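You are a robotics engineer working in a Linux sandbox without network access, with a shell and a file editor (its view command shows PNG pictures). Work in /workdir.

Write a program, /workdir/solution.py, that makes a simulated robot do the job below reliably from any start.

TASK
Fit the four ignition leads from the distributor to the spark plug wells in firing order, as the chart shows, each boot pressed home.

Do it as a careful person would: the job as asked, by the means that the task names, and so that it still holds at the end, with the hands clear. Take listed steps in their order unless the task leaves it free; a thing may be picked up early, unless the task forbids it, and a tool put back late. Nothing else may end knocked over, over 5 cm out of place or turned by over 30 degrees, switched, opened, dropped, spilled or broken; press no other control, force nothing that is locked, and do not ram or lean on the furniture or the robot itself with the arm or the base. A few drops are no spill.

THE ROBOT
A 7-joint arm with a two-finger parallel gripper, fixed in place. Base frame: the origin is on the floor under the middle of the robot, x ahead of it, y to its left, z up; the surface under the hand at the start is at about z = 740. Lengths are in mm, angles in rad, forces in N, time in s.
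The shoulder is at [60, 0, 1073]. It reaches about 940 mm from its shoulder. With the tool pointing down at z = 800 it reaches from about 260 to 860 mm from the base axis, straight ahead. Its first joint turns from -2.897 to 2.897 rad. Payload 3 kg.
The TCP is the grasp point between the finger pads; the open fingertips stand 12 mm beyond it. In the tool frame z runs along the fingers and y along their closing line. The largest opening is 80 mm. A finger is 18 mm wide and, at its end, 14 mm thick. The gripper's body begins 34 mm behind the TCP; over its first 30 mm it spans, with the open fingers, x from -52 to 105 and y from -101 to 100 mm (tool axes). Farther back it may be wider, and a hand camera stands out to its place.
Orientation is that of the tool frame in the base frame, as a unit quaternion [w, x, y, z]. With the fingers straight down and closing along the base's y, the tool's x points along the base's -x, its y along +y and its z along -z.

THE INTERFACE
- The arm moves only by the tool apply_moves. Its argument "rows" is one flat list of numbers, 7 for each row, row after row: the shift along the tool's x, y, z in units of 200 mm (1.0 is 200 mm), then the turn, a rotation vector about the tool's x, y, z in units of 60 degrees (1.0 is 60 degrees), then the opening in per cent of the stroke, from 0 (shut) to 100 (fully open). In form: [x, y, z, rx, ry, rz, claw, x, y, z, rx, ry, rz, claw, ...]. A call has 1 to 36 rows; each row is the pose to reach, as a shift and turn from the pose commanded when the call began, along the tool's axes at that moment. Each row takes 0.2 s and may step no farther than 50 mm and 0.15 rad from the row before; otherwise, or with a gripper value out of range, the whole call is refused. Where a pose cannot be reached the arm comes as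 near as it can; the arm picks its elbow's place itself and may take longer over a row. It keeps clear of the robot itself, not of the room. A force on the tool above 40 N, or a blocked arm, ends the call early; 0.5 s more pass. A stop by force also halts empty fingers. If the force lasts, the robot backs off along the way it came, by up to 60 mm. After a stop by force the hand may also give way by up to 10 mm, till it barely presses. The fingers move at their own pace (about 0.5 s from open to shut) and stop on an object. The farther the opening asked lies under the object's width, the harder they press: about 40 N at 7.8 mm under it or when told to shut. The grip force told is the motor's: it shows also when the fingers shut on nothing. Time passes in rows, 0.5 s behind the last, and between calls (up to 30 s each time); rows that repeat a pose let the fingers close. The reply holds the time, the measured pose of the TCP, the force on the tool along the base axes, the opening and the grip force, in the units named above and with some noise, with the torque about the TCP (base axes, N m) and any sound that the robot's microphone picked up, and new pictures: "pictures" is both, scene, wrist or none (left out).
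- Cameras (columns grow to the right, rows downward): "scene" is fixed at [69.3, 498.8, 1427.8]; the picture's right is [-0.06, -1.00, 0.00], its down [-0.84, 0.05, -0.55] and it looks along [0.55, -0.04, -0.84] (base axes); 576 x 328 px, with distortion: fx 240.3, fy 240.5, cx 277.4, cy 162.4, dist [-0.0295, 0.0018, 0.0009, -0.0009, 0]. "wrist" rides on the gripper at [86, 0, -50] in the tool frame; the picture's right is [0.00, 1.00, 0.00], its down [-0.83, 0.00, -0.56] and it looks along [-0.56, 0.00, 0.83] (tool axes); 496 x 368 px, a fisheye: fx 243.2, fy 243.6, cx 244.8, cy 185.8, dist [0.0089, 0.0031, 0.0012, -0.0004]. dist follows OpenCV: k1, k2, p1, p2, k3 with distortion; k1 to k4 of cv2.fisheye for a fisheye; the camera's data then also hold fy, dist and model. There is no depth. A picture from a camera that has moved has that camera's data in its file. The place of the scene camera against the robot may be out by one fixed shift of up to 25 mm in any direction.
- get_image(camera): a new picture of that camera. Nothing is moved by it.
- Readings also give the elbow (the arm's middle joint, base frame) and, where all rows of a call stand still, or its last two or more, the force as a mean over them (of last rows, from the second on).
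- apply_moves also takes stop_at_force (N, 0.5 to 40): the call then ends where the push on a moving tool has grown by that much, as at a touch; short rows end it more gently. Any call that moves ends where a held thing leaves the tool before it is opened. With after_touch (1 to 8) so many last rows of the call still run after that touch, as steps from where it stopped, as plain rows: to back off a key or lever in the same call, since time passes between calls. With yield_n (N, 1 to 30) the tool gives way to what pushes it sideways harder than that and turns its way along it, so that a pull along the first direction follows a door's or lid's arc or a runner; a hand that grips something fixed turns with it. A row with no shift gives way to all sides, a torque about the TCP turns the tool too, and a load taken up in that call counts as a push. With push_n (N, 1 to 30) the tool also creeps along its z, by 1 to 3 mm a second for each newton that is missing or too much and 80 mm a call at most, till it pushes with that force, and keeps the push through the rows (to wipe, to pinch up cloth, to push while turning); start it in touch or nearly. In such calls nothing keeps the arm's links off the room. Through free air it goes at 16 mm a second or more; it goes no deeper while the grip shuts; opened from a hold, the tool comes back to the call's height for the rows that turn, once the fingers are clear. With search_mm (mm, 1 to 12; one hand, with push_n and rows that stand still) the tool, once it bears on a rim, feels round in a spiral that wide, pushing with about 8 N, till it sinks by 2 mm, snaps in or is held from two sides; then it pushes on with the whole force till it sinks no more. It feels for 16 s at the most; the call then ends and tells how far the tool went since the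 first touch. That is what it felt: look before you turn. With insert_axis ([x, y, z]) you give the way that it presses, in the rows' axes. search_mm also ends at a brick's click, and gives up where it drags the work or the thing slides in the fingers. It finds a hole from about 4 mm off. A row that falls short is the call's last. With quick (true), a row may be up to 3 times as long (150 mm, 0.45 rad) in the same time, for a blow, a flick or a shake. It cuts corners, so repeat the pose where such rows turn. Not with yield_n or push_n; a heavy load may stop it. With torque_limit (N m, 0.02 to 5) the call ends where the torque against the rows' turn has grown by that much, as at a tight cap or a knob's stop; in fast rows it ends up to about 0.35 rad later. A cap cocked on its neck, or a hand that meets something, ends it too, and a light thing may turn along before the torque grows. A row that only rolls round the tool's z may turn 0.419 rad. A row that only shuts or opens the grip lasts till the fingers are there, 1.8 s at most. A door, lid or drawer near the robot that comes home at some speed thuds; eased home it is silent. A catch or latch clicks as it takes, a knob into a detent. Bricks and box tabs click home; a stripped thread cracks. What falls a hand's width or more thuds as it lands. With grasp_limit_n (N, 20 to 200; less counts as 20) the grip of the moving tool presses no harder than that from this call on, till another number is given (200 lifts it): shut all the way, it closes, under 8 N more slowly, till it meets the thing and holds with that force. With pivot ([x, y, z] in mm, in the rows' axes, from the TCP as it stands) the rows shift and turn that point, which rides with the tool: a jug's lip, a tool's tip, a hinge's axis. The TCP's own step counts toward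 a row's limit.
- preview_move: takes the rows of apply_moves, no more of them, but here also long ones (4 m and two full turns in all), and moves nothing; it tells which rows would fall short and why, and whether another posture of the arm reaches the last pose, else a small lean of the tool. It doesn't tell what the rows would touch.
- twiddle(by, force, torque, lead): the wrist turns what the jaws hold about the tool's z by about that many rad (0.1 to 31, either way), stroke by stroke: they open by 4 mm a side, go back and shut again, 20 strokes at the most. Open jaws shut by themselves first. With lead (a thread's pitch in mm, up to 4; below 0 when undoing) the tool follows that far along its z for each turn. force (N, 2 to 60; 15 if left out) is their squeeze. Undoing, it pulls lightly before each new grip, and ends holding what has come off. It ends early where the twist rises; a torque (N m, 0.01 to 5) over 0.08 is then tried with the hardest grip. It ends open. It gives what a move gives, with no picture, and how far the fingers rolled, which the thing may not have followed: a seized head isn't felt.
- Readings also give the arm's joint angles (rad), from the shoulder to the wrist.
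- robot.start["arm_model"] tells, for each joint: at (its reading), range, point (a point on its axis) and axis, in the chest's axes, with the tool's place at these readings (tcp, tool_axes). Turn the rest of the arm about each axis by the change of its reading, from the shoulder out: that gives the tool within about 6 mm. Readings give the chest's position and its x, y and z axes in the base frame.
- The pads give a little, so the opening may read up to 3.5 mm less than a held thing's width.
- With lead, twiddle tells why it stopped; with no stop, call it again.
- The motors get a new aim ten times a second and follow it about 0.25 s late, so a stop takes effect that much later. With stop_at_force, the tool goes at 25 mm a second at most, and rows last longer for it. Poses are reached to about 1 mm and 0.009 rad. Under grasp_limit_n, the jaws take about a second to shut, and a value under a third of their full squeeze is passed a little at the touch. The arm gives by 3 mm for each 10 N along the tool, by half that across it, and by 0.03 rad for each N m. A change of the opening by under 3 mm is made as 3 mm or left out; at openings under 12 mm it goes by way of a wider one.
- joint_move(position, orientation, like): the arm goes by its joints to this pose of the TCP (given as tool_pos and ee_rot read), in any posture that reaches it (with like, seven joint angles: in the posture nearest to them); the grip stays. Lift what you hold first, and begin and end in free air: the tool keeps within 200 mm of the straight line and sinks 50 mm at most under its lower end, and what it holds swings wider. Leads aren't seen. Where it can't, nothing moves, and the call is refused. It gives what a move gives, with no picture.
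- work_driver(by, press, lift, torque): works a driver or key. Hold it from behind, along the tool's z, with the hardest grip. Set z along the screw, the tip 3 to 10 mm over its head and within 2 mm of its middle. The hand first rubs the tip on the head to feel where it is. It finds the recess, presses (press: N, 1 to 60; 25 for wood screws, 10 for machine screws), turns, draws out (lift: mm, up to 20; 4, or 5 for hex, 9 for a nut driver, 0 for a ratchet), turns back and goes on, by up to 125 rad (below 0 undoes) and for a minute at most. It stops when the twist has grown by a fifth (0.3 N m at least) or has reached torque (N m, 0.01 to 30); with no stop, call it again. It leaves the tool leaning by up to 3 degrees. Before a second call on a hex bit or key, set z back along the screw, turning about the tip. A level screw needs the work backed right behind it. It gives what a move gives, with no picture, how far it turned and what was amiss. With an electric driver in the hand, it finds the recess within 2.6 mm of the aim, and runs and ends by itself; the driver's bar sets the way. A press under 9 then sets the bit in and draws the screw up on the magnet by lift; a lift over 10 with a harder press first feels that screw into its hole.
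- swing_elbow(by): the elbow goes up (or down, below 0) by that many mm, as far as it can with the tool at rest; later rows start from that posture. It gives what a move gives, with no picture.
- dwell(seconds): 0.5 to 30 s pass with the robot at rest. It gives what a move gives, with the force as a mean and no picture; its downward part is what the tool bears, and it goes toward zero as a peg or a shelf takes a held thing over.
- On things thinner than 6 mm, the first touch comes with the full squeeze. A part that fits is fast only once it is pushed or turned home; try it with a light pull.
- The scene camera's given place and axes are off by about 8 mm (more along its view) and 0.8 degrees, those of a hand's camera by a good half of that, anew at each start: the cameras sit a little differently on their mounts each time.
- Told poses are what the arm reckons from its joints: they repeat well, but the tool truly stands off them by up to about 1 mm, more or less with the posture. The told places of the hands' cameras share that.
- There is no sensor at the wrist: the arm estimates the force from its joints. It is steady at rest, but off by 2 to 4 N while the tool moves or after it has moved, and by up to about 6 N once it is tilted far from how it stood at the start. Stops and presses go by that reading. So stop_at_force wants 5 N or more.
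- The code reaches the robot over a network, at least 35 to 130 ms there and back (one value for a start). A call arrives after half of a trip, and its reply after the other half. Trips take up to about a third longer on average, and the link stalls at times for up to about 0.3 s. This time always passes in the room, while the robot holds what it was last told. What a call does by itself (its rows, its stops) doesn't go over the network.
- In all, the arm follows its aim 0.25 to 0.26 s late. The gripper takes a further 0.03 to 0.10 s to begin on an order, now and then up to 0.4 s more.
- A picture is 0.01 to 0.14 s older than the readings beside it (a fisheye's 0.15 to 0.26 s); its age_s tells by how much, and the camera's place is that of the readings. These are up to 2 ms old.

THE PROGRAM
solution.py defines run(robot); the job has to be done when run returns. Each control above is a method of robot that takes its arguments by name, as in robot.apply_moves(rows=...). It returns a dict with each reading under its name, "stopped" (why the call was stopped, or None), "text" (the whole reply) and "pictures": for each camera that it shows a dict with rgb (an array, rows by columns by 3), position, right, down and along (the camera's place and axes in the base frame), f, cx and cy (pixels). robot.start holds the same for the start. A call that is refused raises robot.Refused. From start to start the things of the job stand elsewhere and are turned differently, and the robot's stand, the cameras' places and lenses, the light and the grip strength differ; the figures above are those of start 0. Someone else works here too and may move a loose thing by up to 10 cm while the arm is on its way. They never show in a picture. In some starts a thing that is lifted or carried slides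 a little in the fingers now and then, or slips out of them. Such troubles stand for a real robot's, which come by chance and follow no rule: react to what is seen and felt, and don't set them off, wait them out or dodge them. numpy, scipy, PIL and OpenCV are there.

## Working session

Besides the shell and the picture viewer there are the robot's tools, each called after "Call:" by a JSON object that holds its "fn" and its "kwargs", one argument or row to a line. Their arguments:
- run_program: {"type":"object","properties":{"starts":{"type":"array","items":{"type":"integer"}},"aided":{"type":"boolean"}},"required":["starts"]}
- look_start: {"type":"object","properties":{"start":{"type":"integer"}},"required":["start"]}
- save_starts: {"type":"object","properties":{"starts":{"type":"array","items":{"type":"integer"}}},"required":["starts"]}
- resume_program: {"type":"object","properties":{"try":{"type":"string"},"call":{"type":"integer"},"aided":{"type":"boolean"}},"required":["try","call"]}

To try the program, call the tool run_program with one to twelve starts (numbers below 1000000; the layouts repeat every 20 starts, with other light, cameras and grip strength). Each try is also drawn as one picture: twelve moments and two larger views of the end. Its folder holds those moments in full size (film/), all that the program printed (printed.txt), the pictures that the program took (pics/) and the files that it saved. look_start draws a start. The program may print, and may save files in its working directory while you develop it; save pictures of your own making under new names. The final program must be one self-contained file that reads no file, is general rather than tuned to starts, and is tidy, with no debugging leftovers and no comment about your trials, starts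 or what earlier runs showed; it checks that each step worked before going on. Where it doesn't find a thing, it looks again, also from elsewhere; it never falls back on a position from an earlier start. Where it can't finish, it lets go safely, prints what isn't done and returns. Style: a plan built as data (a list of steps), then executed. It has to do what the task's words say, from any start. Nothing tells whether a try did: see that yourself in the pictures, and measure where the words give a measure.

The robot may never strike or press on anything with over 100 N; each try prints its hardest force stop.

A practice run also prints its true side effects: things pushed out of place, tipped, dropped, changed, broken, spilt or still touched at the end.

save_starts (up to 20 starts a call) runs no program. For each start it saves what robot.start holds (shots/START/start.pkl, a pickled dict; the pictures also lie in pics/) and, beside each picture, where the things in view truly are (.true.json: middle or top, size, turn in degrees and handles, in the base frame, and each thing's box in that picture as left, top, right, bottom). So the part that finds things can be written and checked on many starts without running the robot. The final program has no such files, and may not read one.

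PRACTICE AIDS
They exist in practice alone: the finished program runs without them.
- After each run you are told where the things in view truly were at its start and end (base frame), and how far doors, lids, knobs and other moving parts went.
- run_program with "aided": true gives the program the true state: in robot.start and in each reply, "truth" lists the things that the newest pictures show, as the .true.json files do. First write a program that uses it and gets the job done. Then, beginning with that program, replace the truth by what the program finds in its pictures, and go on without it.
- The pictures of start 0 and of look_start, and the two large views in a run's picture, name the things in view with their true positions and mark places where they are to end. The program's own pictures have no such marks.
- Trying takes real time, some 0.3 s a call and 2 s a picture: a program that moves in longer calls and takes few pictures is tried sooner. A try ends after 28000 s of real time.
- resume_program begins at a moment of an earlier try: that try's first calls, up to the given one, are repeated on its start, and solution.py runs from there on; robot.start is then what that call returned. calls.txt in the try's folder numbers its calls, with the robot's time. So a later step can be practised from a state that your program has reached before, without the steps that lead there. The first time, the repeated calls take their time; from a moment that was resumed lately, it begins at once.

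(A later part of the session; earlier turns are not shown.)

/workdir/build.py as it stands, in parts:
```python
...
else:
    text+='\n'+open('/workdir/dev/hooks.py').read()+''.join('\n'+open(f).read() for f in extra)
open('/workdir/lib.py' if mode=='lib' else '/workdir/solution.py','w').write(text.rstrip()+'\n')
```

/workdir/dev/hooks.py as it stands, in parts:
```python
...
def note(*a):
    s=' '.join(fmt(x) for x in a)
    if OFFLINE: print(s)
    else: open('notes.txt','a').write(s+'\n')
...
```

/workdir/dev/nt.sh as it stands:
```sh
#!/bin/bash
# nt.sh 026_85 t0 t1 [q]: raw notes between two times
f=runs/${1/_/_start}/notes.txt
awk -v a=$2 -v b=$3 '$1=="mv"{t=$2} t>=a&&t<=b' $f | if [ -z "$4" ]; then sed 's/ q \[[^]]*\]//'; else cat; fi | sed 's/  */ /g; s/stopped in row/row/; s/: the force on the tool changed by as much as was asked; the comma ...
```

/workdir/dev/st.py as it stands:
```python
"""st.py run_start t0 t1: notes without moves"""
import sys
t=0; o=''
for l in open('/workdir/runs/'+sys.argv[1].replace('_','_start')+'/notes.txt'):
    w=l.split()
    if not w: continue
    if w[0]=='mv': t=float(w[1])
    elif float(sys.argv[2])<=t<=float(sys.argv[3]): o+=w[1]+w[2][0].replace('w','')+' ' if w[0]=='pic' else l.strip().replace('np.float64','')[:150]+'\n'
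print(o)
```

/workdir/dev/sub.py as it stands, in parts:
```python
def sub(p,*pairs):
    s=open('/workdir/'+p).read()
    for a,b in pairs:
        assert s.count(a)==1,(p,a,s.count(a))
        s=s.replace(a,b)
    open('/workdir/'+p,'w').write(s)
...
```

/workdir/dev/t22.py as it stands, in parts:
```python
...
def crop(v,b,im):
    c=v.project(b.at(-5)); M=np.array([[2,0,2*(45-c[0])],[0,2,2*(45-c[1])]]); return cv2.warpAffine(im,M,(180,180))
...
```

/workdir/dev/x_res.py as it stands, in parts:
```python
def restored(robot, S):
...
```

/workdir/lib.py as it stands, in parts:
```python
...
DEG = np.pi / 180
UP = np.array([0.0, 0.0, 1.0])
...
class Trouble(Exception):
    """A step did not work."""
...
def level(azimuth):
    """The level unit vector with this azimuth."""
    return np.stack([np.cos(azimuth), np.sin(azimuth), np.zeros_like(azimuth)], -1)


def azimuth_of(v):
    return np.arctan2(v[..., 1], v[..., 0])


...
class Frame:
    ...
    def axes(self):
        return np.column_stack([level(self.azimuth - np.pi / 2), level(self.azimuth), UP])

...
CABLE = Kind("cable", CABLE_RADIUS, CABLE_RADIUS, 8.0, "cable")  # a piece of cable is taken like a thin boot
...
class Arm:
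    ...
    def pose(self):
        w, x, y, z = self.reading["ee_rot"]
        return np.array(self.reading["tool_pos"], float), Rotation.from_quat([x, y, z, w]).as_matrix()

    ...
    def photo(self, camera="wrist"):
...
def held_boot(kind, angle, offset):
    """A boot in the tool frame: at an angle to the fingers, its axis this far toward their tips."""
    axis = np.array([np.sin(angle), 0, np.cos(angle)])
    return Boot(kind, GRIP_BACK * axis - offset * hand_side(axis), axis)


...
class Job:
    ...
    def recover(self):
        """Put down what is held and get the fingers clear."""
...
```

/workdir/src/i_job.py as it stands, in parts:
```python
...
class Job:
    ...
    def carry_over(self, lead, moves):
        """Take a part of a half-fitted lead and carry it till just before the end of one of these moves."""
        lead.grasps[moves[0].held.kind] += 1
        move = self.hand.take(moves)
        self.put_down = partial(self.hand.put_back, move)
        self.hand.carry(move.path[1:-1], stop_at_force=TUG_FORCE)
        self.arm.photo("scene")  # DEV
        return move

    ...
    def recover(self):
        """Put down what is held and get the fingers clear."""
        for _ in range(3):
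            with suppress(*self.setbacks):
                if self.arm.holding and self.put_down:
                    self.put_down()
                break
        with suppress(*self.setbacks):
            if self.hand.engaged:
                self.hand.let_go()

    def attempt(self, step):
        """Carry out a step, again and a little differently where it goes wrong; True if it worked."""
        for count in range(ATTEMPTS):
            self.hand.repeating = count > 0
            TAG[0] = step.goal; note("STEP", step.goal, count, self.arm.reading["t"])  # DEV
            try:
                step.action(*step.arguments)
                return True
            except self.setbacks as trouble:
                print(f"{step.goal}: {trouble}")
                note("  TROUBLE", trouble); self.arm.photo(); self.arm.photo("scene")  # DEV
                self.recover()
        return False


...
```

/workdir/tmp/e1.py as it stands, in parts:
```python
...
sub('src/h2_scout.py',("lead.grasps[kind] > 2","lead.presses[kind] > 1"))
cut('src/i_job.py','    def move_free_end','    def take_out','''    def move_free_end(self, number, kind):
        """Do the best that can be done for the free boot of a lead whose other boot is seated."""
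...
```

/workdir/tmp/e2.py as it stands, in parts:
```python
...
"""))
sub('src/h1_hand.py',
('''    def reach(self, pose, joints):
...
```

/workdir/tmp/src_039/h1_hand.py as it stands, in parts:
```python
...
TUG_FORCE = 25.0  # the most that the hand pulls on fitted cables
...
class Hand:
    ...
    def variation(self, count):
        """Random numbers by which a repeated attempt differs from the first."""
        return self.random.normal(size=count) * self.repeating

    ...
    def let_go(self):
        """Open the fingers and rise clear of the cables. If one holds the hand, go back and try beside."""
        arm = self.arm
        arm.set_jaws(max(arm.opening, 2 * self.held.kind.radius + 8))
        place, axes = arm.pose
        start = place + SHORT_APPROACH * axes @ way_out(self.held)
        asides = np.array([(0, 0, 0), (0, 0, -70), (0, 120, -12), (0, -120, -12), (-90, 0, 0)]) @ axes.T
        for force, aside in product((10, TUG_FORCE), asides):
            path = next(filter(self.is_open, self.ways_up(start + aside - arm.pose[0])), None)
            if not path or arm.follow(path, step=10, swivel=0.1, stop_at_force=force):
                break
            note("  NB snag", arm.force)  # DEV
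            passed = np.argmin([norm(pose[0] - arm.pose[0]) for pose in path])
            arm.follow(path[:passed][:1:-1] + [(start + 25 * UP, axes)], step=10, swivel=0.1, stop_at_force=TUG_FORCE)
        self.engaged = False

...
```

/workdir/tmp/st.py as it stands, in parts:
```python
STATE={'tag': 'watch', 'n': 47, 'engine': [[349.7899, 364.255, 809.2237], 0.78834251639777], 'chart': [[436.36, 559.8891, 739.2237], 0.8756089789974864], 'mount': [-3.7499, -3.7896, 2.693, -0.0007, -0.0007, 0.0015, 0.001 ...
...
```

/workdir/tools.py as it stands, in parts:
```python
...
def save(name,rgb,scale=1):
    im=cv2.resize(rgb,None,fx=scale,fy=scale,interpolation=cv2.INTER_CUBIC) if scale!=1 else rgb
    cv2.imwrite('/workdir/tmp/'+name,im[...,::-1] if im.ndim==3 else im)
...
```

View /workdir/runs/039_start247/film.png

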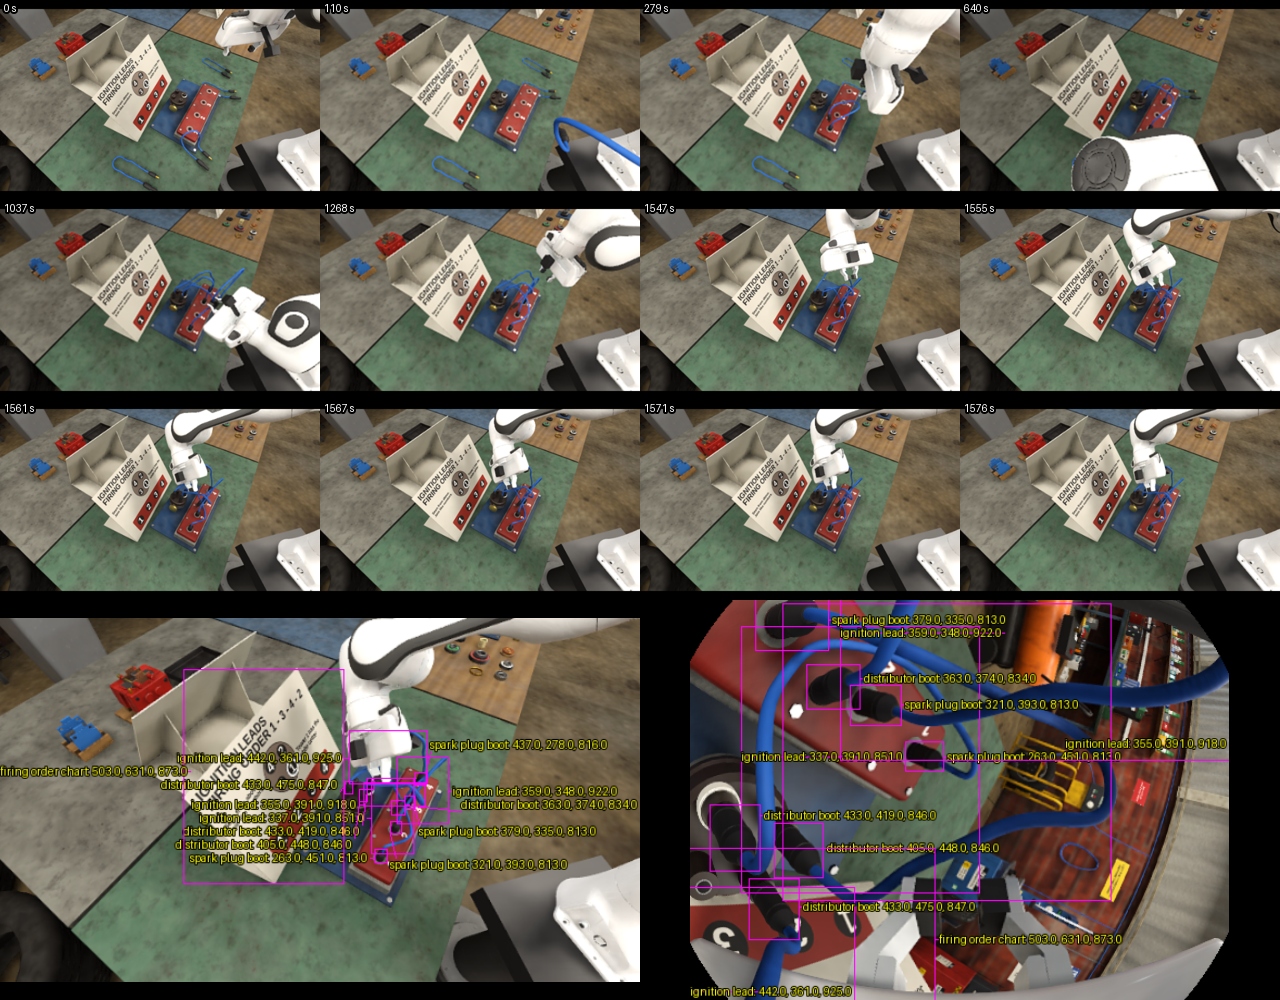

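```bash
cd /workdir && dev/nt.sh 039_247 1415 1547 | grep -v "found" | cut -c1-170 | head -90
```

```text
 mv 1416.60 [ 391.7 307.6 1005.9] err [-0.11 -0.1 0.58] F [1. 2.1 0.4] w 80.00 
 pic 135 wrist
 free [np.float64(0.66), np.float64(0.27), np.float64(0.26), np.float64(0.34)] [-32. 38. 2.] True
 truth free est-true [-0.54 -0.39 -0.42] tilt 43.65 43 yaw -62.00
 options 235 115.37 450 0.00
 options 291 28.36 423 9.57
 options 412 7.58 432 2.99
 NB costs 183.57 44.00
 mv 1441.30 [ 391.6 307.5 1006.5] err [ 0.1 0.1 -0.3] F [ 1. 1.8 -0.1] w 36.00 
 move cost 44.64 alpha 50 [12. 0. 15.3] [59, 3, 78] h-174 t[53, -22] -> [7, 11, 123] h135 t[0, -50]
 mv 1442.50 [ 391.4 308. 1114. ] err [ 0.17 -0.73 0.43] F [ 1.8 3. -1. ] w 36.00 
 mv 1444.90 [ 463.6 374.9 1301.1] err [ 0.03 -0.49 -0.16] F [ 0.8 -0.1 -0.6] w 36.00 
 mv 1447.20 [ 467.3 368. 1305.6] err [-0.13 -0.59 0.35] F [ 1.6 0.9 -0.5] w 36.00 
 mv 1450.80 [ 467.4 361.7 1315. ] err [-0.3 0.13 0.46] F [ 1.5 1.3 -1.6] w 36.00 
 mv 1452.60 [ 422.5 327.4 1114. ] err [ 0.06 -0.13 0.13] F [2.9 0.5 0.3] w 36.00 
 mv 1453.40 [ 422.5 327.4 1114. ] err [-0.04 -0.13 0.13] F [3. 0.5 0.2] w 36.00 
 mv 1458.20 [422.5 327.4 932.7] err [-0.24 0.67 0.46] F [0.5 1.7 4.4] w 35.70 
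 mv 1460.30 [422.5 327.4 900.2] err [ 0.26 0.37 -0.24] F [0.6 0.7 3.8] w 35.70 
 mv 1461.60 [422.8 327.8 900. ] err [ 0.2 -0.1 0.3] F [ 0.4 -0.1 2.7] w 19.40 
 mv 1464.00 [393.3 325.1 887.5] err [-0.49 -0.04 -0.05] F [1.2 0.6 2.1] w 19.40 
 pic 136 wrist
 mv 1465.40 [392.8 325.1 887.4] err [ 0.3 -0.1 0.4] F [1. 0.3 1.8] w 5.50 
 mv 1475.40 [362.2 367.6 948.1] err [ 0.52 -0.22 -0.79] F [-0. -1.7 2.7] w 5.50 
 pic 137 scene
 mv 1476.80 [362.2 367.6 932.1] err [-0.48 -0.22 0.01] F [-0.4 -1.1 3.7] w 5.50 
 pic 138 wrist
 pic 139 scene
 mv 1478.20 [361.7 367.4 932.1] err [ 0.1 -0.2 0.1] F [-0.4 -1.3 3.3] w 15.40 
 mv 1481.90 [ 391.9 367.2 1114. ] err [ -2.6 -0.1 -137.2] F [-4.8 -0.9 -4.8] w 15.40 row 10 touch 
 NB snag [-4.8 -0.9 -4.8]
 mv 1482.80 [391.9 367.2 968. ] err [0.99 0.35 0.38] F [-4.8 -0.5 -1.1] w 15.40 
 mv 1484.50 [ 445.7 367.4 1114. ] err [ -43.2 -0.3 -143.6] F [-4.1 0. -4.1] w 15.40 row 3 touch 
 NB snag [-4.1 0. -4.1]
 mv 1485.40 [391.9 367.2 968. ] err [ 1.59 -0.15 -0.02] F [-1.1 -0.2 -2.1] w 15.40 
 mv 1488.20 [ 401.2 247.3 1114. ] err [ -6.7 77.8 -152.3] F [-4. 2. -2.8] w 15.40 row 6 touch 
 NB snag [-4. 2. -2.8]
 mv 1490.50 [391.9 367.2 968. ] err [ 3.19 -2.15 -0.02] F [-3. -3.6 -4.2] w 15.40 
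 mv 1495.60 [ 401. 487.3 1114. ] err [ -1.6 -22.6 -162.8] F [-3.3 -5.6 -2.2] w 15.40 row 12 touch 
 NB snag [-3.3 -5.6 -2.2]
 mv 1500.10 [391.9 367.2 968. ] err [0.79 1.45 0.28] F [-3.9 2.2 -2.2] w 15.40 
 mv 1503.70 [ 334.3 367.3 1114. ] err [ 4.2 -0.8 -110.6] F [-1.4 1.4 -5.8] w 15.40 row 8 touch 
 NB snag [-1.4 1.4 -5.8]
 mv 1506.80 [391.9 367.2 968. ] err [0.29 0.15 0.88] F [-3.9 1.7 0. ] w 15.40 
 mv 1511.10 [ 391.9 367.2 1114. ] err [ -9.1 -1.4 -121. ] F [-5.6 -1.4 -6.6] w 5.80 row 11 touch 
 NB snag [-5.6 -1.4 -6.6]
 mv 1512.70 [391.9 367.2 968. ] err [ 2.39 -0.25 1.18] F [-3.3 -0.6 -0.2] w 14.80 
 mv 1515.00 [ 445.7 367.4 1114. ] err [ -31.5 0. -141.9] F [-7.2 -0.3 -4.8] w 14.80 row 5 touch 
 NB snag [-7.2 -0.3 -4.8]
 mv 1516.50 [391.9 367.2 968. ] err [ 3.29 -0.85 0.68] F [-2. -1. -2.] w 14.80 
 mv 1521.30 [ 401.2 247.3 1114. ] err [ -10.4 31.7 -162.3] F [-2.9 5.7 -2.2] w 14.80 row 12 touch 
 NB snag [-2.9 5.7 -2.2]
 mv 1525.70 [391.9 367.2 968. ] err [ 3.99 -3.35 0.38] F [-2.4 -3.3 -2.3] w 14.80 
 mv 1532.20 [ 401. 487.3 1114. ] err [ -4.4 -5.4 -156.5] F [-4.1 -7.9 -2.7] w 14.80 row 16 touch 
 NB snag [-4.1 -7.9 -2.7]
 mv 1537.40 [391.9 367.2 968. ] err [3.19 1.35 0.38] F [-2.5 1.1 -2.4] w 14.80 
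 mv 1541.60 [ 334.3 367.3 1114. ] err [ -4.1 -0.8 -103.2] F [ -1.4 1.9 -10.1] w 14.80 row 10 touch 
 NB snag [ -1.4 1.9 -10.1]
 mv 1545.20 [391.9 367.2 968. ] err [0.59 0.15 2.78] F [-3.2 0.5 -0.3] w 14.80 
 TROUBLE the boot is not home yet
 pic 140 wrist
 pic 141 scene
STEP seat the fourth lead's distributor boot 4 1545.20
 mv 1546.60 [ 392.8 367.1 1114. ] err [ -14.6 -0.4 -107.3] F [ -7.3 0.1 -12. ] w 14.80 the force on the tool passed its limit at 68 N (the readings are from after the sto
 TROUBLE the arm was stopped: the force on the tool passed its limit at 68 N (the readings are from after the stop); the commanded pose is now the measured one
 pic 142 wrist
 pic 143 scene
STEP seat the fourth lead's distributor boot 5 1546.60
```

```bash
cd /workdir && ls runs/039_start247/pics | sed -n '134,146p' | tr '\n' ' '; python - <<'E'
from PIL import Image
import glob
fs=[glob.glob(f'/workdir/runs/039_start247/pics/{n:03d}_*.png')[0] for n in (135,136,138,140,142)]
print(fs)
im=Image.new('RGB',(496*3,368*2))
for i,f in enumerate(fs): im.paste(Image.open(f),(496*(i%3),368*(i//3)))
s=Image.open(glob.glob('/workdir/runs/039_start247/pics/141_*.png')[0]).crop((270,60,435,260)).resize((303,368),Image.LANCZOS); im.paste(s,(992,368))
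im.save('/workdir/tmp/v.png')
E
```

```text
331_wrist.png 333_wrist.json 333_wrist.png 338_wrist.json 338_wrist.png 341_wrist.json 341_wrist.png 350_wrist.json 350_wrist.png 370_wrist.json 370_wrist.png 372_wrist.json 372_wrist.png Traceback (most recent call last):
  File "<stdin>", line 3, in <module>
IndexError: list index out of range
```

View /workdir/tmp/v.png

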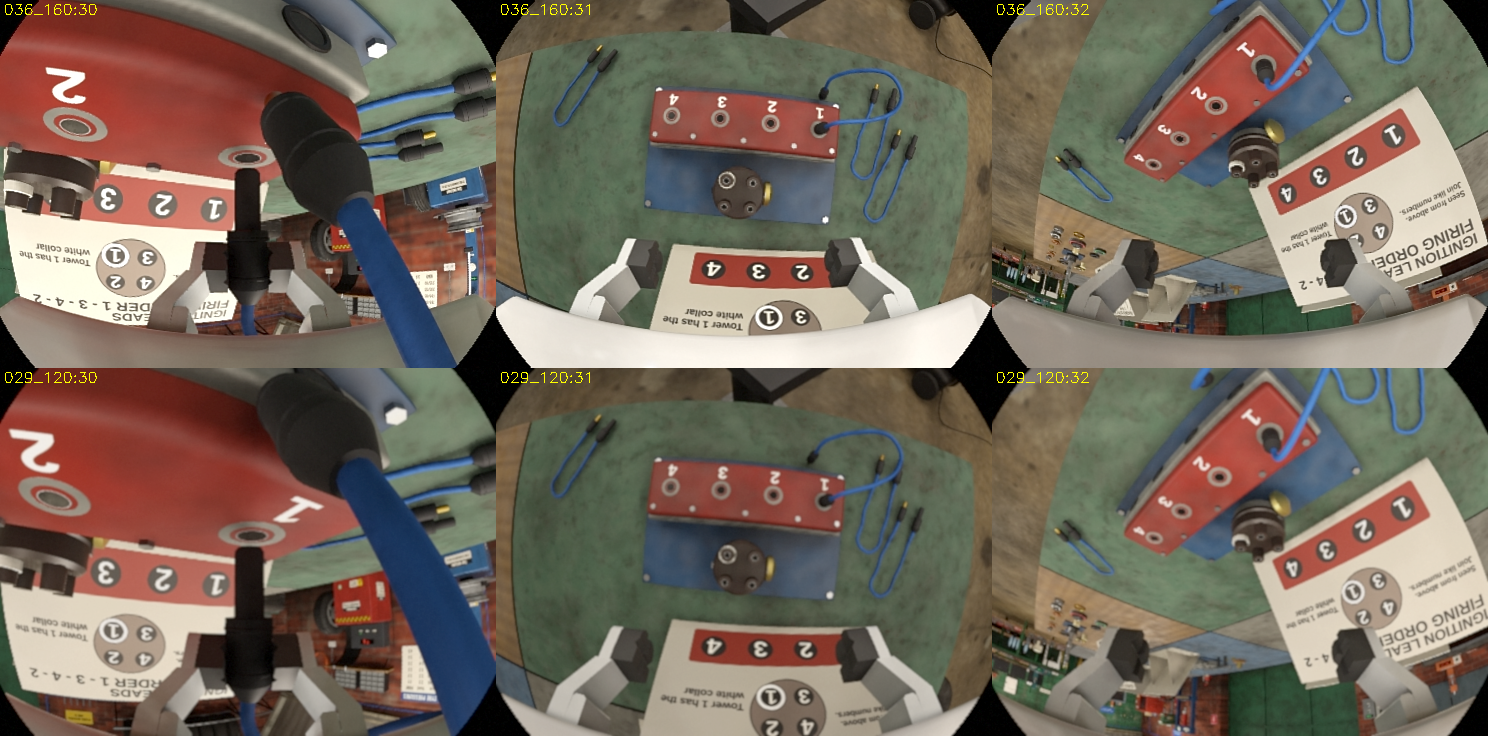

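```bash
cd /workdir && cat dev/v1.py | head -20; python dev/v1.py 039_247 135 136 138 140 142 144
```

```text
import sys; sys.path.insert(0,'/workdir')
from lib import *
import tools
ims=[]
for a in sys.argv[1:]:
    if '_' in a: V=read_log('runs/'+a.replace('_','_start')); name=a
    else:
        im=np.asarray(V[int(a)].picture['rgb']).copy()
        im=(255*(im/255.)**0.75).astype(np.uint8)
        im=cv2.resize(im,(496,368),interpolation=cv2.INTER_CUBIC); cv2.putText(im,f'{name}:{a}',(3,14),0,0.5,(255,255,0)); ims.append(im)
tools.save('v.png',tools.tile(ims,3))
```

View /workdir/tmp/v.png

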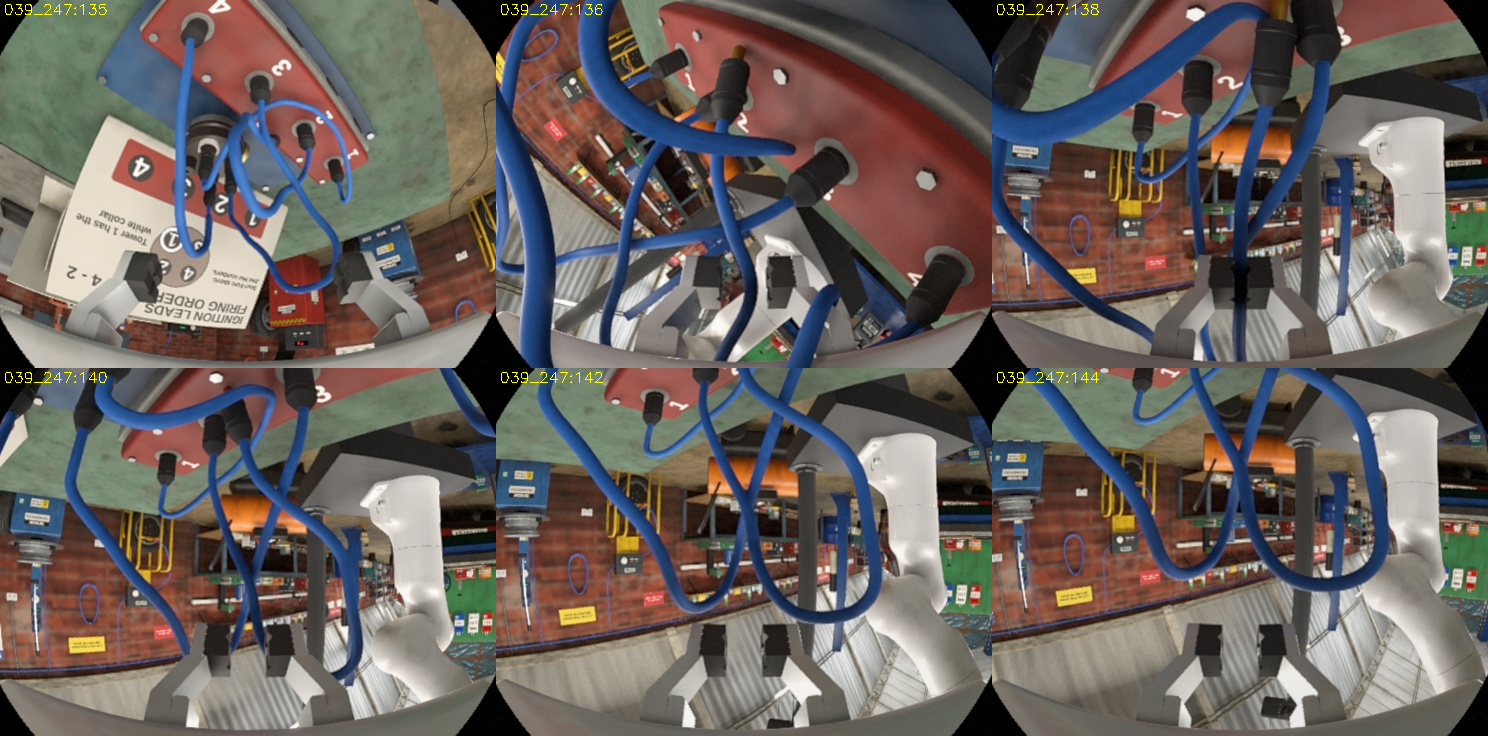

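```bash
cd /workdir && ls runs/039_start247/film; python - <<'E'
from PIL import Image
import glob
fs=sorted(glob.glob('/workdir/runs/039_start247/film/*.png'))
im=Image.new('RGB',(1500,500))
for i,(k,box) in enumerate(((2,(0.55,0,1,0.8)),(5,(0.6,0,1,0.71)),(6,(0.45,0,0.85,0.71)))):
    a=Image.open(fs[k]); w,h=a.size
    im.paste(a.crop((box[0]*w,box[1]*h,box[2]*w,box[3]*h)).resize((500,500),Image.LANCZOS).point(lambda v:255*(v/255)**0.7),(500*i,0))
im.save('/workdir/tmp/v.png'); print(a.size)
E
for r in 029 030 036 037 038 039; do for d in runs/${r}_start*; do python dev/s.py $r ${d##*start}; done; done | grep -oE "c[0-9]+a-?[0-9]+ ([a-z0-9A-Z-]+ )*(SNAG( prev)* ?)+" | sed -E 's/.*(c[0-9]+a-?[0-9]+)/\1/; s/ (prev|[dp]-?[0-9]+|helderr[0-9]+|refu)//g' | tr '\n' ';'
```

```text
00_0s.png
01_110s.png
02_279s.png
03_640s.png
04_1037s.png
05_1268s.png
06_1547s.png
07_1555s.png
08_1561s.png
09_1567s.png
10_1571s.png
11_1576s.png
(640, 400)
c21a50 SNAG ;c101a-40 SNAG ;c76a-75 SNAG ;c30a-50 SNAG SNAG SNAG SNAG SNAG SNAG ;c7a40 SNAG SNAG SNAG SNAG ;c139a40 SNAG ;c4a50 SNAG ;c27a-60 SNAG ;c82a50 F40 SNAG SNAG SNAG SNAG ;c44a50 SNAG SNAG SNAG SNAG ;c18a-70 SNAG SNAG ;c81a50 F40 SNAG ;c136a40 SNAG ;c44a-70 SNAG ;c29a-70 SNAG ;c81a50 F40 F40 SNAG SNAG SNAG SNAG ;c23a40 SNAG SNAG ;c6a50 SNAG SNAG SNAG ;c3a50 SNAG SNAG ;c23a40 SNAG SNAG ;c6a60 SNAG SNAG SNAG ;c20a-70 SNAG ;c3a45 SNAG ;c84a-75 SNAG ;c20a50 SNAG ;c85a-75 SNAG ;c1a50 F42 SNAG ;c50a40 F40 SNAG ;c45a50 SNAG SNAG SNAG SNAG SNAG SNAG SNAG SNAG SNAG SNAG ;
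```

View /workdir/tmp/v.png

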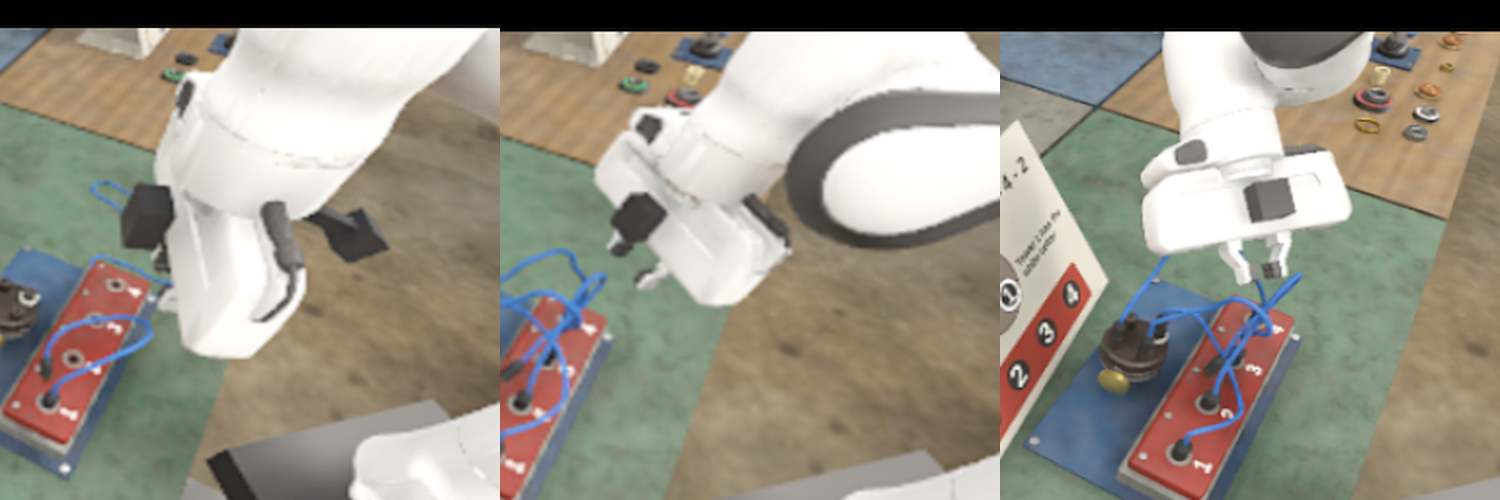

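```bash
cd /workdir && python - <<'E'
import sys; sys.path.insert(0,'/workdir/dev')
from sub import *
sub('src/h1_hand.py',
('''If one holds the hand, go back and try beside."""''','''If one holds the hand, go back and try beside it."""'''),
("""        asides = np.array([(0, 0, 0), (0, 0, -70), (0, 120, -12), (0, -120, -12), (-90, 0, 0)]) @ axes.T
        for force, aside in product((10, TUG_FORCE), asides):
""","""        near = np.array([(0, 0, 0), (0, 0, -70), (0, 120, -12), (0, -120, -12), (-90, 0, 0)]) @ axes.T
        far = 150 * level(azimuth_of(axes[:, 2]) + np.array([0, 180, 45, -45, 135, -135]) * DEG) + 35 * UP
        for force, aside in product((10, TUG_FORCE), [*near, *far + 20 * self.variation(3)]):
"""),
("""stop_at_force=force):
                break
            note("  NB snag\"""","""stop_at_force=force):
                self.engaged = False
                return
            note("  NB snag\""""),
("""stop_at_force=TUG_FORCE)
        self.engaged = False
""","""stop_at_force=TUG_FORCE)
        raise Trouble("a cable holds the hand")
"""))
sub('src/i_job.py',
("""            try:
                step.action(*step.arguments)
""","""            try:
                if self.hand.engaged:
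                    raise Trouble("the hand is not clear")
                step.action(*step.arguments)
"""))
E
python build.py lib; grep -n -E " 147[5-9]\.| 148[0-2]\." runs/039_start247/calls.txt | cut -c1-120; cat dev/hooks.py | head -120; cat build.py
```

```text
627:627 1475.4 s apply_moves
628:628 1475.4 s get_image
629:629 1476.8 s apply_moves
630:630 1476.8 s get_image
631:631 1476.9 s get_image
632:632 1478.2 s apply_moves
633:633 1478.3 s preview_move
634:634 1481.9 s apply_moves
635:635 1482.8 s apply_moves
636:636 1482.9 s preview_move
import pickle, time
LOG=[]; TAG=['']
def fmt(x):
    if isinstance(x,np.ndarray): return np.array2string(x,precision=2 if np.abs(x).max(initial=0)<10 else 1,suppress_small=True,max_line_width=250)
    if isinstance(x,(float,np.floating)): return f'{x:.2f}'
    return str(x)
OFFLINE=__name__=='lib'
def note(*a):
    s=' '.join(fmt(x) for x in a)
    if OFFLINE: print(s)
    else: open('notes.txt','a').write(s+'\n')
def note_move(arm,path):
    r=arm.reading
    note('   mv',r['t'],path[-1][0],'err',arm.pose[0]-path[-1][0],'F',arm.force.round(1),'w',arm.width,'q',np.array(r['joint angles']),(r['stopped'] or '')[:90],'HEARD '+str(r.get('heard')) if 'heard' in r['text'] else '')
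def note_picture(arm,camera,picture,reply):
    d=dict(picture); d['rgb']=cv2.imencode('.png',np.asarray(d['rgb']))[1]
    note('   pic',len(LOG),camera,TAG[0])
    LOG.append(reply.get('truth'))
    pickle.dump(dict(picture=d,camera=camera,pose=arm.pose,width=arm.width,mount=arm.mount.copy(),truth=reply.get('truth'),tag=TAG[0],t=arm.reading['t']),open('pics.pkl','ab'))
def read_log(folder):
    f=open(folder+'/pics.pkl','rb'); out=[]
    while True:
        try: d=pickle.load(f)
        except EOFError: return out
        d['picture']['rgb']=cv2.imdecode(d['picture']['rgb'],1)
        v=View(d['picture'],d['pose'],hand_outline(d['pose'],d['width'])).remount(np.append(d['mount'],0)[:7]) if d['camera']=='wrist' else View(d['picture'])
        v.tag=d['tag']; v.t=d['t']; v.truth=d.get('truth'); out.append(v)

def note_truth(tag,boot):
    T=[t for x in LOG[-1:] if x for t in x if ('spark' if boot.kind is PLUG else 'distributor') in t['name']]
    c=boot.at(-3 if boot.kind is PLUG else -9.5)
    if T:
        t=min(T,key=lambda t:norm(c-t['centre'])); note('  truth',tag,'est-true',c-t['centre'],'tilt',np.arccos(-boot.axis[2])/DEG,t.get('tilt'),'yaw',t.get('yaw'))
def note_state(job,tag):
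    pickle.dump(dict(tag=tag,n=len(LOG),engine=(job.room.engine.origin,job.room.engine.azimuth),chart=(job.room.chart.origin,job.room.chart.azimuth),mount=job.arm.mount,
        leads=[({k.name:(b.shoulder,b.axis) for k,b in l.boots.items()},l.line) for l in job.room.leads]),open('state.pkl','ab'))
def describe(job,p):
    x=job.arm.kinematics.polar(p[0][None],p[1][None])[0]
    return f"{job.room.engine.local(p[0]).round().astype(int).tolist()} h{wrap(x[0]+x[3]-job.room.engine.azimuth)/DEG:.0f} t{(x[4:6]/DEG).round().astype(int).tolist()}"
def note_plan(job,move):
    note("  move cost",move.cost,"alpha",round(np.arctan2(move.held.axis[0],move.held.axis[2])/DEG),move.held.shoulder,describe(job,move.path[0]),'->',describe(job,move.path[-1]),'q',move.joints)
def note_hang(arm):
    T=[t for x in LOG[-1:] if x for t in x if 'distributor' in t['name']]
    if T:
        t=min(T,key=lambda t:norm(arm.pose[0]-t['centre'])); y=unit(arm.pose[1][:,1]*[1,1,0])
        note('  hang ahead/left/up',(t['centre']-arm.pose[0])@np.array([np.cross(y,UP),y,UP]).T,'tilt',t.get('tilt'))
def dev_bias(planner,held,sweep): return 0
def dev_carry(job,move): note("  landing",job.room.engine.local(move.landing))
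"""python build.py [dev|final] [extra files...]: joins src/ into solution.py (or lib.py for offline use)"""
import sys,glob,re
mode=sys.argv[1]; extra=sys.argv[2:]
text=''.join(open(f).read() for f in sorted(glob.glob('/workdir/src/*.py')))
if mode=='final':
    text=''.join(l for l in text.splitlines(True) if not l.rstrip().endswith('# DEV'))
else:
    text+='\n'+open('/workdir/dev/hooks.py').read()+''.join('\n'+open(f).read() for f in extra)
open('/workdir/lib.py' if mode=='lib' else '/workdir/solution.py','w').write(text.rstrip()+'\n')
```

```bash
cd /workdir && ls -t dev | head -30 | tr '\n' ' '; grep -l "def run" dev/*.py | tr '\n' ' '; tail -25 runs/035_start151/solution.py | cut -c1-220
```

```text
pv.py k5.py k4.py k3.py k2.py rp.py k1.py fb.py fa.py gp.py x_res.py t46.py t47.py t45.py t44.py t43.py x_see.py x_p1.py l6.py MUJOCO_LOG.TXT l5.py l4.py sim.py yaw.py x_lay.py x_sab.py nt.sh s.py ts.py t42.py dev/b1.py dev/b4.py dev/e1.py dev/e2.py dev/e3.py dev/e4.py dev/e5.py dev/e6.py dev/e7.py dev/e8.py dev/x1.py dev/x_lay.py dev/x_mast.py dev/x_p1.py dev/x_press.py dev/x_ref.py dev/x_res.py dev/x_see.py     T=[t for x in LOG[-1:] if x for t in x if ('spark' if boot.kind is PLUG else 'distributor') in t['name']]
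    c=boot.at(-3 if boot.kind is PLUG else -9.5)
    if T:
        t=min(T,key=lambda t:norm(c-t['centre'])); note('  truth',tag,'est-true',c-t['centre'],'tilt',np.arccos(-boot.axis[2])/DEG,t.get('tilt'),'yaw',t.get('yaw'))
def note_state(job,tag):
    pickle.dump(dict(tag=tag,n=len(LOG),engine=(job.room.engine.origin,job.room.engine.azimuth),chart=(job.room.chart.origin,job.room.chart.azimuth),mount=job.arm.mount,
        leads=[({k.name:(b.shoulder,b.axis) for k,b in l.boots.items()},l.line) for l in job.room.leads]),open('state.pkl','ab'))
def describe(job,p):
    x=job.arm.kinematics.polar(p[0][None],p[1][None])[0]
    return f"{job.room.engine.local(p[0]).round().astype(int).tolist()} h{wrap(x[0]+x[3]-job.room.engine.azimuth)/DEG:.0f} t{(x[4:6]/DEG).round().astype(int).tolist()}"
def note_plan(job,move):
    note("  move cost",move.cost,"alpha",round(np.arctan2(move.held.axis[0],move.held.axis[2])/DEG),move.held.shoulder,describe(job,move.path[0]),'->',describe(job,move.path[-1]),'q',move.joints)
def note_hang(arm):
    T=[t for x in LOG[-1:] if x for t in x if 'distributor' in t['name']]
    if T:
        t=min(T,key=lambda t:norm(arm.pose[0]-t['centre'])); y=unit(arm.pose[1][:,1]*[1,1,0])
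        note('  hang ahead/left/up',(t['centre']-arm.pose[0])@np.array([np.cross(y,UP),y,UP]).T,'tilt',t.get('tilt'))
def dev_bias(planner,held,sweep): return 0
def dev_carry(job,move): note("  landing",job.room.engine.local(move.landing))

def run(robot):
    job=Job(robot)
    for step in make_plan(job)[:3]+[Step("survey",job.scout.survey_table)]:
        print(step.goal,job.attempt(step))
ATTEMPTS=2
```

```bash
cd /workdir && cut -c1-200 dev/x_res.py; ls dev | grep -i -E "res|mk"
```

```text
def restored(robot, S):
    robot.start["pictures"]=robot.get_image(camera="scene")["pictures"]
    job=Job(robot); room=job.room; A=np.array
    room.place(Frame(A(S['engine'][0]),S['engine'][1]),Frame(A(S['chart'][0]),S['chart'][1]))
    room.sockets=room.engine.world(np.concatenate([WELLS,TOWERS])); job.arm.mount=A(S['mount'])
    for n,t in enumerate(range(4)):
        room.seats[n,PLUG]=Boot(PLUG,room.sockets[(1,3,4,2)[t]-1],-UP); room.seats[n,PIN]=Boot(PIN,room.sockets[4+t],-UP)
    for B,line in S['leads']:
        lead=Lead({k:Boot(k,*A(B[k.name])) for nm in B for k in(PLUG,PIN) if k.name==nm},A(line)); num=None
        for k,b in list(lead.boots.items()):
            for n in range(4):
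                if norm(room.seats[n,k].shoulder-b.shoulder)<2.5: lead.boots[k]=room.seats[n,k]=b; num=n
        if num is None: room.loose.append(lead)
        else: room.fitted[num]=lead
    room.off_table=room.engine.world(np.concatenate([lattice(span(-720,720,16),(-230,330),[-70]),lattice((-600,600),span(-400,400,16),[-70])]))
    job.arm.opening=job.arm.width
    return job
def run(robot):
    job=restored(robot,STATE)
    for view in job.scout.look_round([((0, 40, 0), (0, -20, 350))]): job.arm.gains=white_balance(view,job.room.engine)
    for step in make_plan(job)[2+FIRST:3+LAST]:
        print(step.goal,job.attempt(step))
ATTEMPTS=5
mkres.py
x_press.py
x_res.py
```

```bash
cd /workdir && cat dev/mkres.py
```

```text
"""mkres.py 024_67 t first_step last_step [extra.py]: builds a solution.py that resumes at the step which began at time t"""
import sys,subprocess,re; sys.path.insert(0,'/workdir/dev')
from rp import *
name,t,first,last=sys.argv[1],float(sys.argv[2]),int(sys.argv[3]),int(sys.argv[4])
d='/workdir/runs/'+name.replace('_','_start')
V=read_log(d); n=sum(v.t<=t for v in V)
S=[s for s in states(name) if s['n']>n and s['tag']=='watch'][0]
def plain(x):
    if isinstance(x,np.ndarray): return x.round(4).tolist()
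    if isinstance(x,dict): return {k:plain(v) for k,v in x.items()}
    if isinstance(x,(list,tuple)): return [plain(v) for v in x]
    return float(x) if isinstance(x,np.floating) else x
open('/workdir/tmp/st.py','w').write(f'STATE={plain(S)}\nFIRST,LAST={first},{last}\n')
subprocess.run(['python','build.py','dev','tmp/st.py','dev/x_res.py',*sys.argv[5:]],cwd='/workdir')
print([l.strip() for l in open(d+'/calls.txt') if abs(float(l.split()[1])-t)<2.5])
```

```bash
cd /workdir && cat > dev/x_snag.py <<'E'
def run(robot):
    job=restored(robot,STATE); job.arm.opening=15
    job.hand.held=held_boot(CABLE,50*DEG,4); job.hand.engaged=True
    for k in range(2):
        job.hand.repeating=k>0
        job.recover()
    print('engaged',job.hand.engaged,job.arm.pose[0]); job.arm.photo()
E
cd dev && sed -i 's/^S=\[s for s in states(name) if s\[.n.\]>n and s\[.tag.\]==.watch.\]\[0\]/S=([s for s in states(name) if s["n"]>n and s["tag"]=="watch"] or states(name)[-1:])[0]/' mkres.py && python mkres.py 039_247 1478.2 8 10 dev/x_snag.py
```

```text
['629 1476.8 s apply_moves', '630 1476.8 s get_image', '631 1476.9 s get_image', '632 1478.2 s apply_moves', '633 1478.3 s preview_move']
```

Call:
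{"fn": "resume_program", "kwargs": {
  "try": "039_start247",
  "call": 632,
  "aided": true
}}

```text
start 247: the program ran to its end; ended at 1751 s after 134 calls; force stops 5, the hardest at 43 N; side effects: none; picture: runs/040_start247/film.png
truly, at the start (base frame, mm): ignition lead middle [176.0, 742.0, 744.0]; spark plug boot middle [87.0, 668.0, 749.0], turned -39.0 degrees; distributor boot middle [127.0, 644.0, 748.0], turned -39.0 degrees; ignition lead middle [209.0, 456.0, 790.0]; spark plug boot middle [119.0, 433.0, 750.0], turned -56.0 degrees; distributor boot middle [150.0, 398.0, 748.0], turned -58.0 degrees; ignition lead middle [484.0, 199.0, 744.0]; spark plug boot middle [400.0, 116.0, 749.0], turned -20.0 degrees; distributor boot middle [445.0, 107.0, 748.0], turned -20.0 degrees; ignition lead middle [677.0, 119.0, 744.0]; spark plug boot middle [567.0, 84.0, 749.0], turned -61.0 degrees; distributor boot middle [595.0, 47.0, 748.0], turned -61.0 degrees
truly, at the end (base frame, mm): ignition lead middle [457.0, 372.0, 919.0]; spark plug boot middle [437.0, 277.0, 814.0], turned 105.0 degrees; distributor boot middle [434.0, 476.0, 846.0], turned 106.0 degrees; ignition lead middle [337.0, 391.0, 851.0]; spark plug boot middle [263.0, 451.0, 813.0], turned 8.0 degrees; distributor boot middle [433.0, 419.0, 846.0], turned -36.0 degrees; ignition lead middle [394.0, 340.0, 876.0]; spark plug boot middle [321.0, 393.0, 813.0], turned -66.0 degrees; distributor boot middle [425.0, 382.0, 771.0], turned -64.0 degrees; ignition lead middle [393.0, 375.0, 939.0]; spark plug boot middle [379.0, 335.0, 816.0], turned -25.0 degrees; distributor boot middle [432.0, 309.0, 899.0], turned 14.0 degrees
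engaged False [ 320.8  250.9 1114. ]
```

```bash
cd /workdir; dev/nt.sh 040_247 0 9999 | grep -v "NB snag" | awk '{ if ($0 ~ /1114/ || $0 !~ /mv/ || $0 ~ /touch|limit|HEARD/) print}' | cut -c1-135 | head -70
```

```text
 mv 1483.10 [ 392.1 367.3 1114. ] err [ -2.8 -0.1 -137.2] F [-2.5 -1. -2.7] w 15.40 row 10 touch 
 mv 1485.60 [ 445.8 367.5 1114. ] err [ -43.3 -0.5 -143.6] F [-4.4 -0.5 -4.8] w 15.40 row 3 touch 
 mv 1489.80 [ 401.4 247.4 1114. ] err [ -8.5 67. -155. ] F [-2.8 3.5 -1.2] w 15.40 row 7 touch 
 mv 1497.60 [ 401.2 487.4 1114. ] err [ -2.4 -24.1 -162.7] F [-3.2 -6.4 -1.5] w 15.40 row 12 touch 
 mv 1505.60 [ 334.4 367.4 1114. ] err [ 3.8 -0.1 -110.9] F [-1.2 0.5 -3.8] w 15.40 row 8 touch 
 mv 1516.00 [ 242.1 367. 1114. ] err [ 1.3 0. -131.4] F [ 0.1 -0.2 0.4] w 14.50 row 18 touch 
 mv 1524.30 [ 542.1 367.7 1114. ] err [-136.1 1.3 -149.2] F [-6.3 0. -3.9] w 14.50 row 3 touch 
 mv 1533.60 [ 286.3 261. 1114. ] err [ 1. 0.4 -109.9] F [ 1.5 2.7 -2.7] w 15.40 row 21 touch 
 mv 1545.30 [ 285.8 473.2 1114. ] err [ 37. -34.5 -139.9] F [ 4.5 -0.8 -3.3] w 14.80 row 12 touch 
 mv 1552.30 [ 498.4 261.5 1114. ] err [ -91.3 82.9 -146.1] F [-5. 2.8 -0.3] w 14.80 row 5 touch 
 mv 1557.00 [ 497.9 473.7 1114. ] err [ -69.6 -69.9 -144.5] F [-3.9 -1.4 -3.7] w 14.80 row 6 touch 
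 mv 1563.90 [ 392.1 367.3 1114. ] err [ -5.7 1.6 -121.2] F [-3.3 0.8 -9.8] w 14.50 row 12 touch 
 mv 1569.30 [ 445.8 367.5 1114. ] err [ -7.4 2.2 -118.6] F [-4.7 2.4 0.3] w 15.40 row 9 touch 
 mv 1577.40 [ 401.4 247.4 1114. ] err [ -5.5 20.5 -163.8] F [-1.7 11.8 -3.8] w 17.40 row 13 touch 
 mv 1589.80 [ 401.2 487.4 1114. ] err [ -1.9 -1.5 -133.9] F [-2.5 -4.7 -7.4] w 15.70 row 19 touch 
 mv 1599.30 [ 334.4 367.4 1114. ] err [ -1.9 -1.9 -99.1] F [ 0.2 -1. -9.2] w 14.80 row 11 touch 
 mv 1610.10 [ 242.1 367. 1114. ] err [ 5.8 -1.2 -138.5] F [ 7.5 1.3 -7.2] w 14.80 row 18 touch 
 mv 1622.00 [ 542.1 367.7 1114. ] err [ -50.4 3.1 -147.3] F [-8.3 0.1 -5.6] w 15.10 row 13 touch 
 mv 1630.80 [ 286.3 261. 1114. ] err [ 52. 53. -145.3] F [ 4. 10.7 -8.2] w 17.10 row 10 touch 
 mv 1640.00 [ 285.8 473.2 1114. ] err [ 32.9 -32.9 -145. ] F [ 5.5 -6.2 -7.8] w 16.20 row 13 touch 
 mv 1649.00 [ 498.4 261.5 1114. ] err [ -56.7 52.8 -144.5] F [-5. 7. -6.4] w 16.80 row 10 touch 
 mv 1658.70 [ 497.9 473.7 1114. ] err [ -18.5 -14.4 -148.7] F [-7.9 -3.5 -6.6] w 15.90 row 15 touch 
 mv 1668.20 [ 424.2 368.6 1114. ] err [ -0.9 0.2 -121.7] F [-1.7 1. -3.2] w 15.40 row 7 touch 
 mv 1670.70 [ 477.9 368.8 1114. ] err [ -49.3 -1.4 -117.6] F [ -5.8 1.4 -11.7] w 15.70 row 2 touch 
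 mv 1673.10 [ 433.6 248.6 1114. ] err [ -14.8 111.6 -116.9] F [ -3.6 3.9 -10.4] w 16.20 row 2 touch 
 mv 1676.00 [ 433.2 488.6 1114. ] err [ -8.1 -107.6 -118.2] F [ -3.3 -2.8 -10.3] w 14.50 row 3 touch 
 mv 1678.50 [ 366.5 368.7 1114. ] err [ 44.6 -0.9 -113.2] F [ -2.8 1.6 -16.2] w 15.70 row 2: the force on the tool passed its limit at 
 mv 1681.60 [ 276.3 357.2 1114. ] err [ 120.8 9. -112.2] F [ -0.4 2.1 -14.6] w 15.70 row 4 touch 
preview would fall short: row 2, 3, 4, 5, 6 (row 2: the arm is stretched; short by 16.0 mm and 0.0 rad; another posture of the arm reac
preview would fall short: row 2, 3 (row 2: the arm is stretched; short by 10.0 mm and 0.0 rad; another posture of the arm reaches the l
 mv 1684.90 [ 576.3 358.6 1114. ] err [-143.7 8.8 -116.8] F [ -5.8 2.9 -14.7] w 15.90 row 3: the force on the tool passed its limit at 
 mv 1687.70 [ 320.7 251.3 1114. ] err [ 84.1 104. -113.3] F [ -2.7 8.4 -16.7] w 17.40 row 3 touch 
 mv 1690.80 [ 319.7 463.4 1114. ] err [ 92.2 -90.5 -113.4] F [ -2.1 -3. -13.4] w 15.10 row 3 touch 
 mv 1693.40 [ 532.9 252.3 1114. ] err [-106.5 109.7 -115.9] F [ -5.3 5.2 -12.5] w 16.50 row 3 touch 
preview would fall short: row 1, 2, 3, 4, 5, 6, 7 (row 1: the arm is stretched; short by 11.0 mm and 0.0 rad; another posture of the ar
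preview would fall short: row 1, 2, 3, 4 (row 1: the arm is stretched; short by 11.0 mm and 0.0 rad; another posture of the arm reaches
preview would fall short: row 1, 2 (row 1: the arm is stretched; short by 11.0 mm and 0.0 rad; another posture of the arm reaches the l
 mv 1696.20 [ 488.4 425.1 1114. ] err [ -54.1 -49.9 -116.8] F [ -5. -2.9 -13.8] w 15.10 row 3 touch 
 mv 1699.90 [ 424.2 368.6 1114. ] err [ -1.3 0.1 -115. ] F [-2.4 -0.4 -9.2] w 15.70 row 7 touch 
 mv 1702.20 [ 477.9 368.8 1114. ] err [ -47.9 -0.9 -115.6] F [ -3.6 0.9 -12.7] w 15.90 row 3: the force on the tool passed its limit at
 mv 1705.30 [ 433.6 248.6 1114. ] err [ -15.2 95.3 -118.8] F [ -2.8 12. -17.1] w 17.40 row 4: the force on the tool passed its limit at
 mv 1711.40 [ 433.2 488.6 1114. ] err [ -0.9 -45.8 -126.8] F [ -3.3 -10.4 -10.1] w 13.60 row 10 touch 
 mv 1715.20 [ 424.2 368.6 1007. ] err [-5.5 13.7 -8.7] F [ -2.7 4.5 -13.1] w 15.70 row 8 touch 
 mv 1717.50 [ 366.5 368.7 1114. ] err [ 30.2 11.1 -109.1] F [ -1.1 4.1 -14.4] w 15.90 row 4: the force on the tool passed its limit at 
 mv 1724.60 [ 276.3 357.2 1114. ] err [ 44.7 0.3 -100. ] F [ 5.1 -0.6 -12. ] w 14.80 row 12 touch HEARD pop
preview would fall short: row 2, 3, 4, 5, 6 (row 2: the arm is stretched; short by 10.0 mm and 0.0 rad; another posture of the arm reac
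preview would fall short: row 3 (row 3: the arm is stretched; short by 26.0 mm and 0.0 rad; another posture of the arm reaches the last
 mv 1733.40 [ 576.3 358.6 1114. ] err [ -85.2 3.9 -108.8] F [-6. -1.5 -7.9] w 14.80 row 9 touch 
 mv 1749.50 [ 320.7 251.3 1114. ] err [ 0.6 0.1 24.1] F [ 1.7 -0.9 1.4] w 14.80 
 mv 1751.30 [ 320.7 251.3 1114. ] err [ 0.07 -0.41 0.03] F [ 1.8 0.9 -0.8] w 14.80 
 pic 0 wrist 
```

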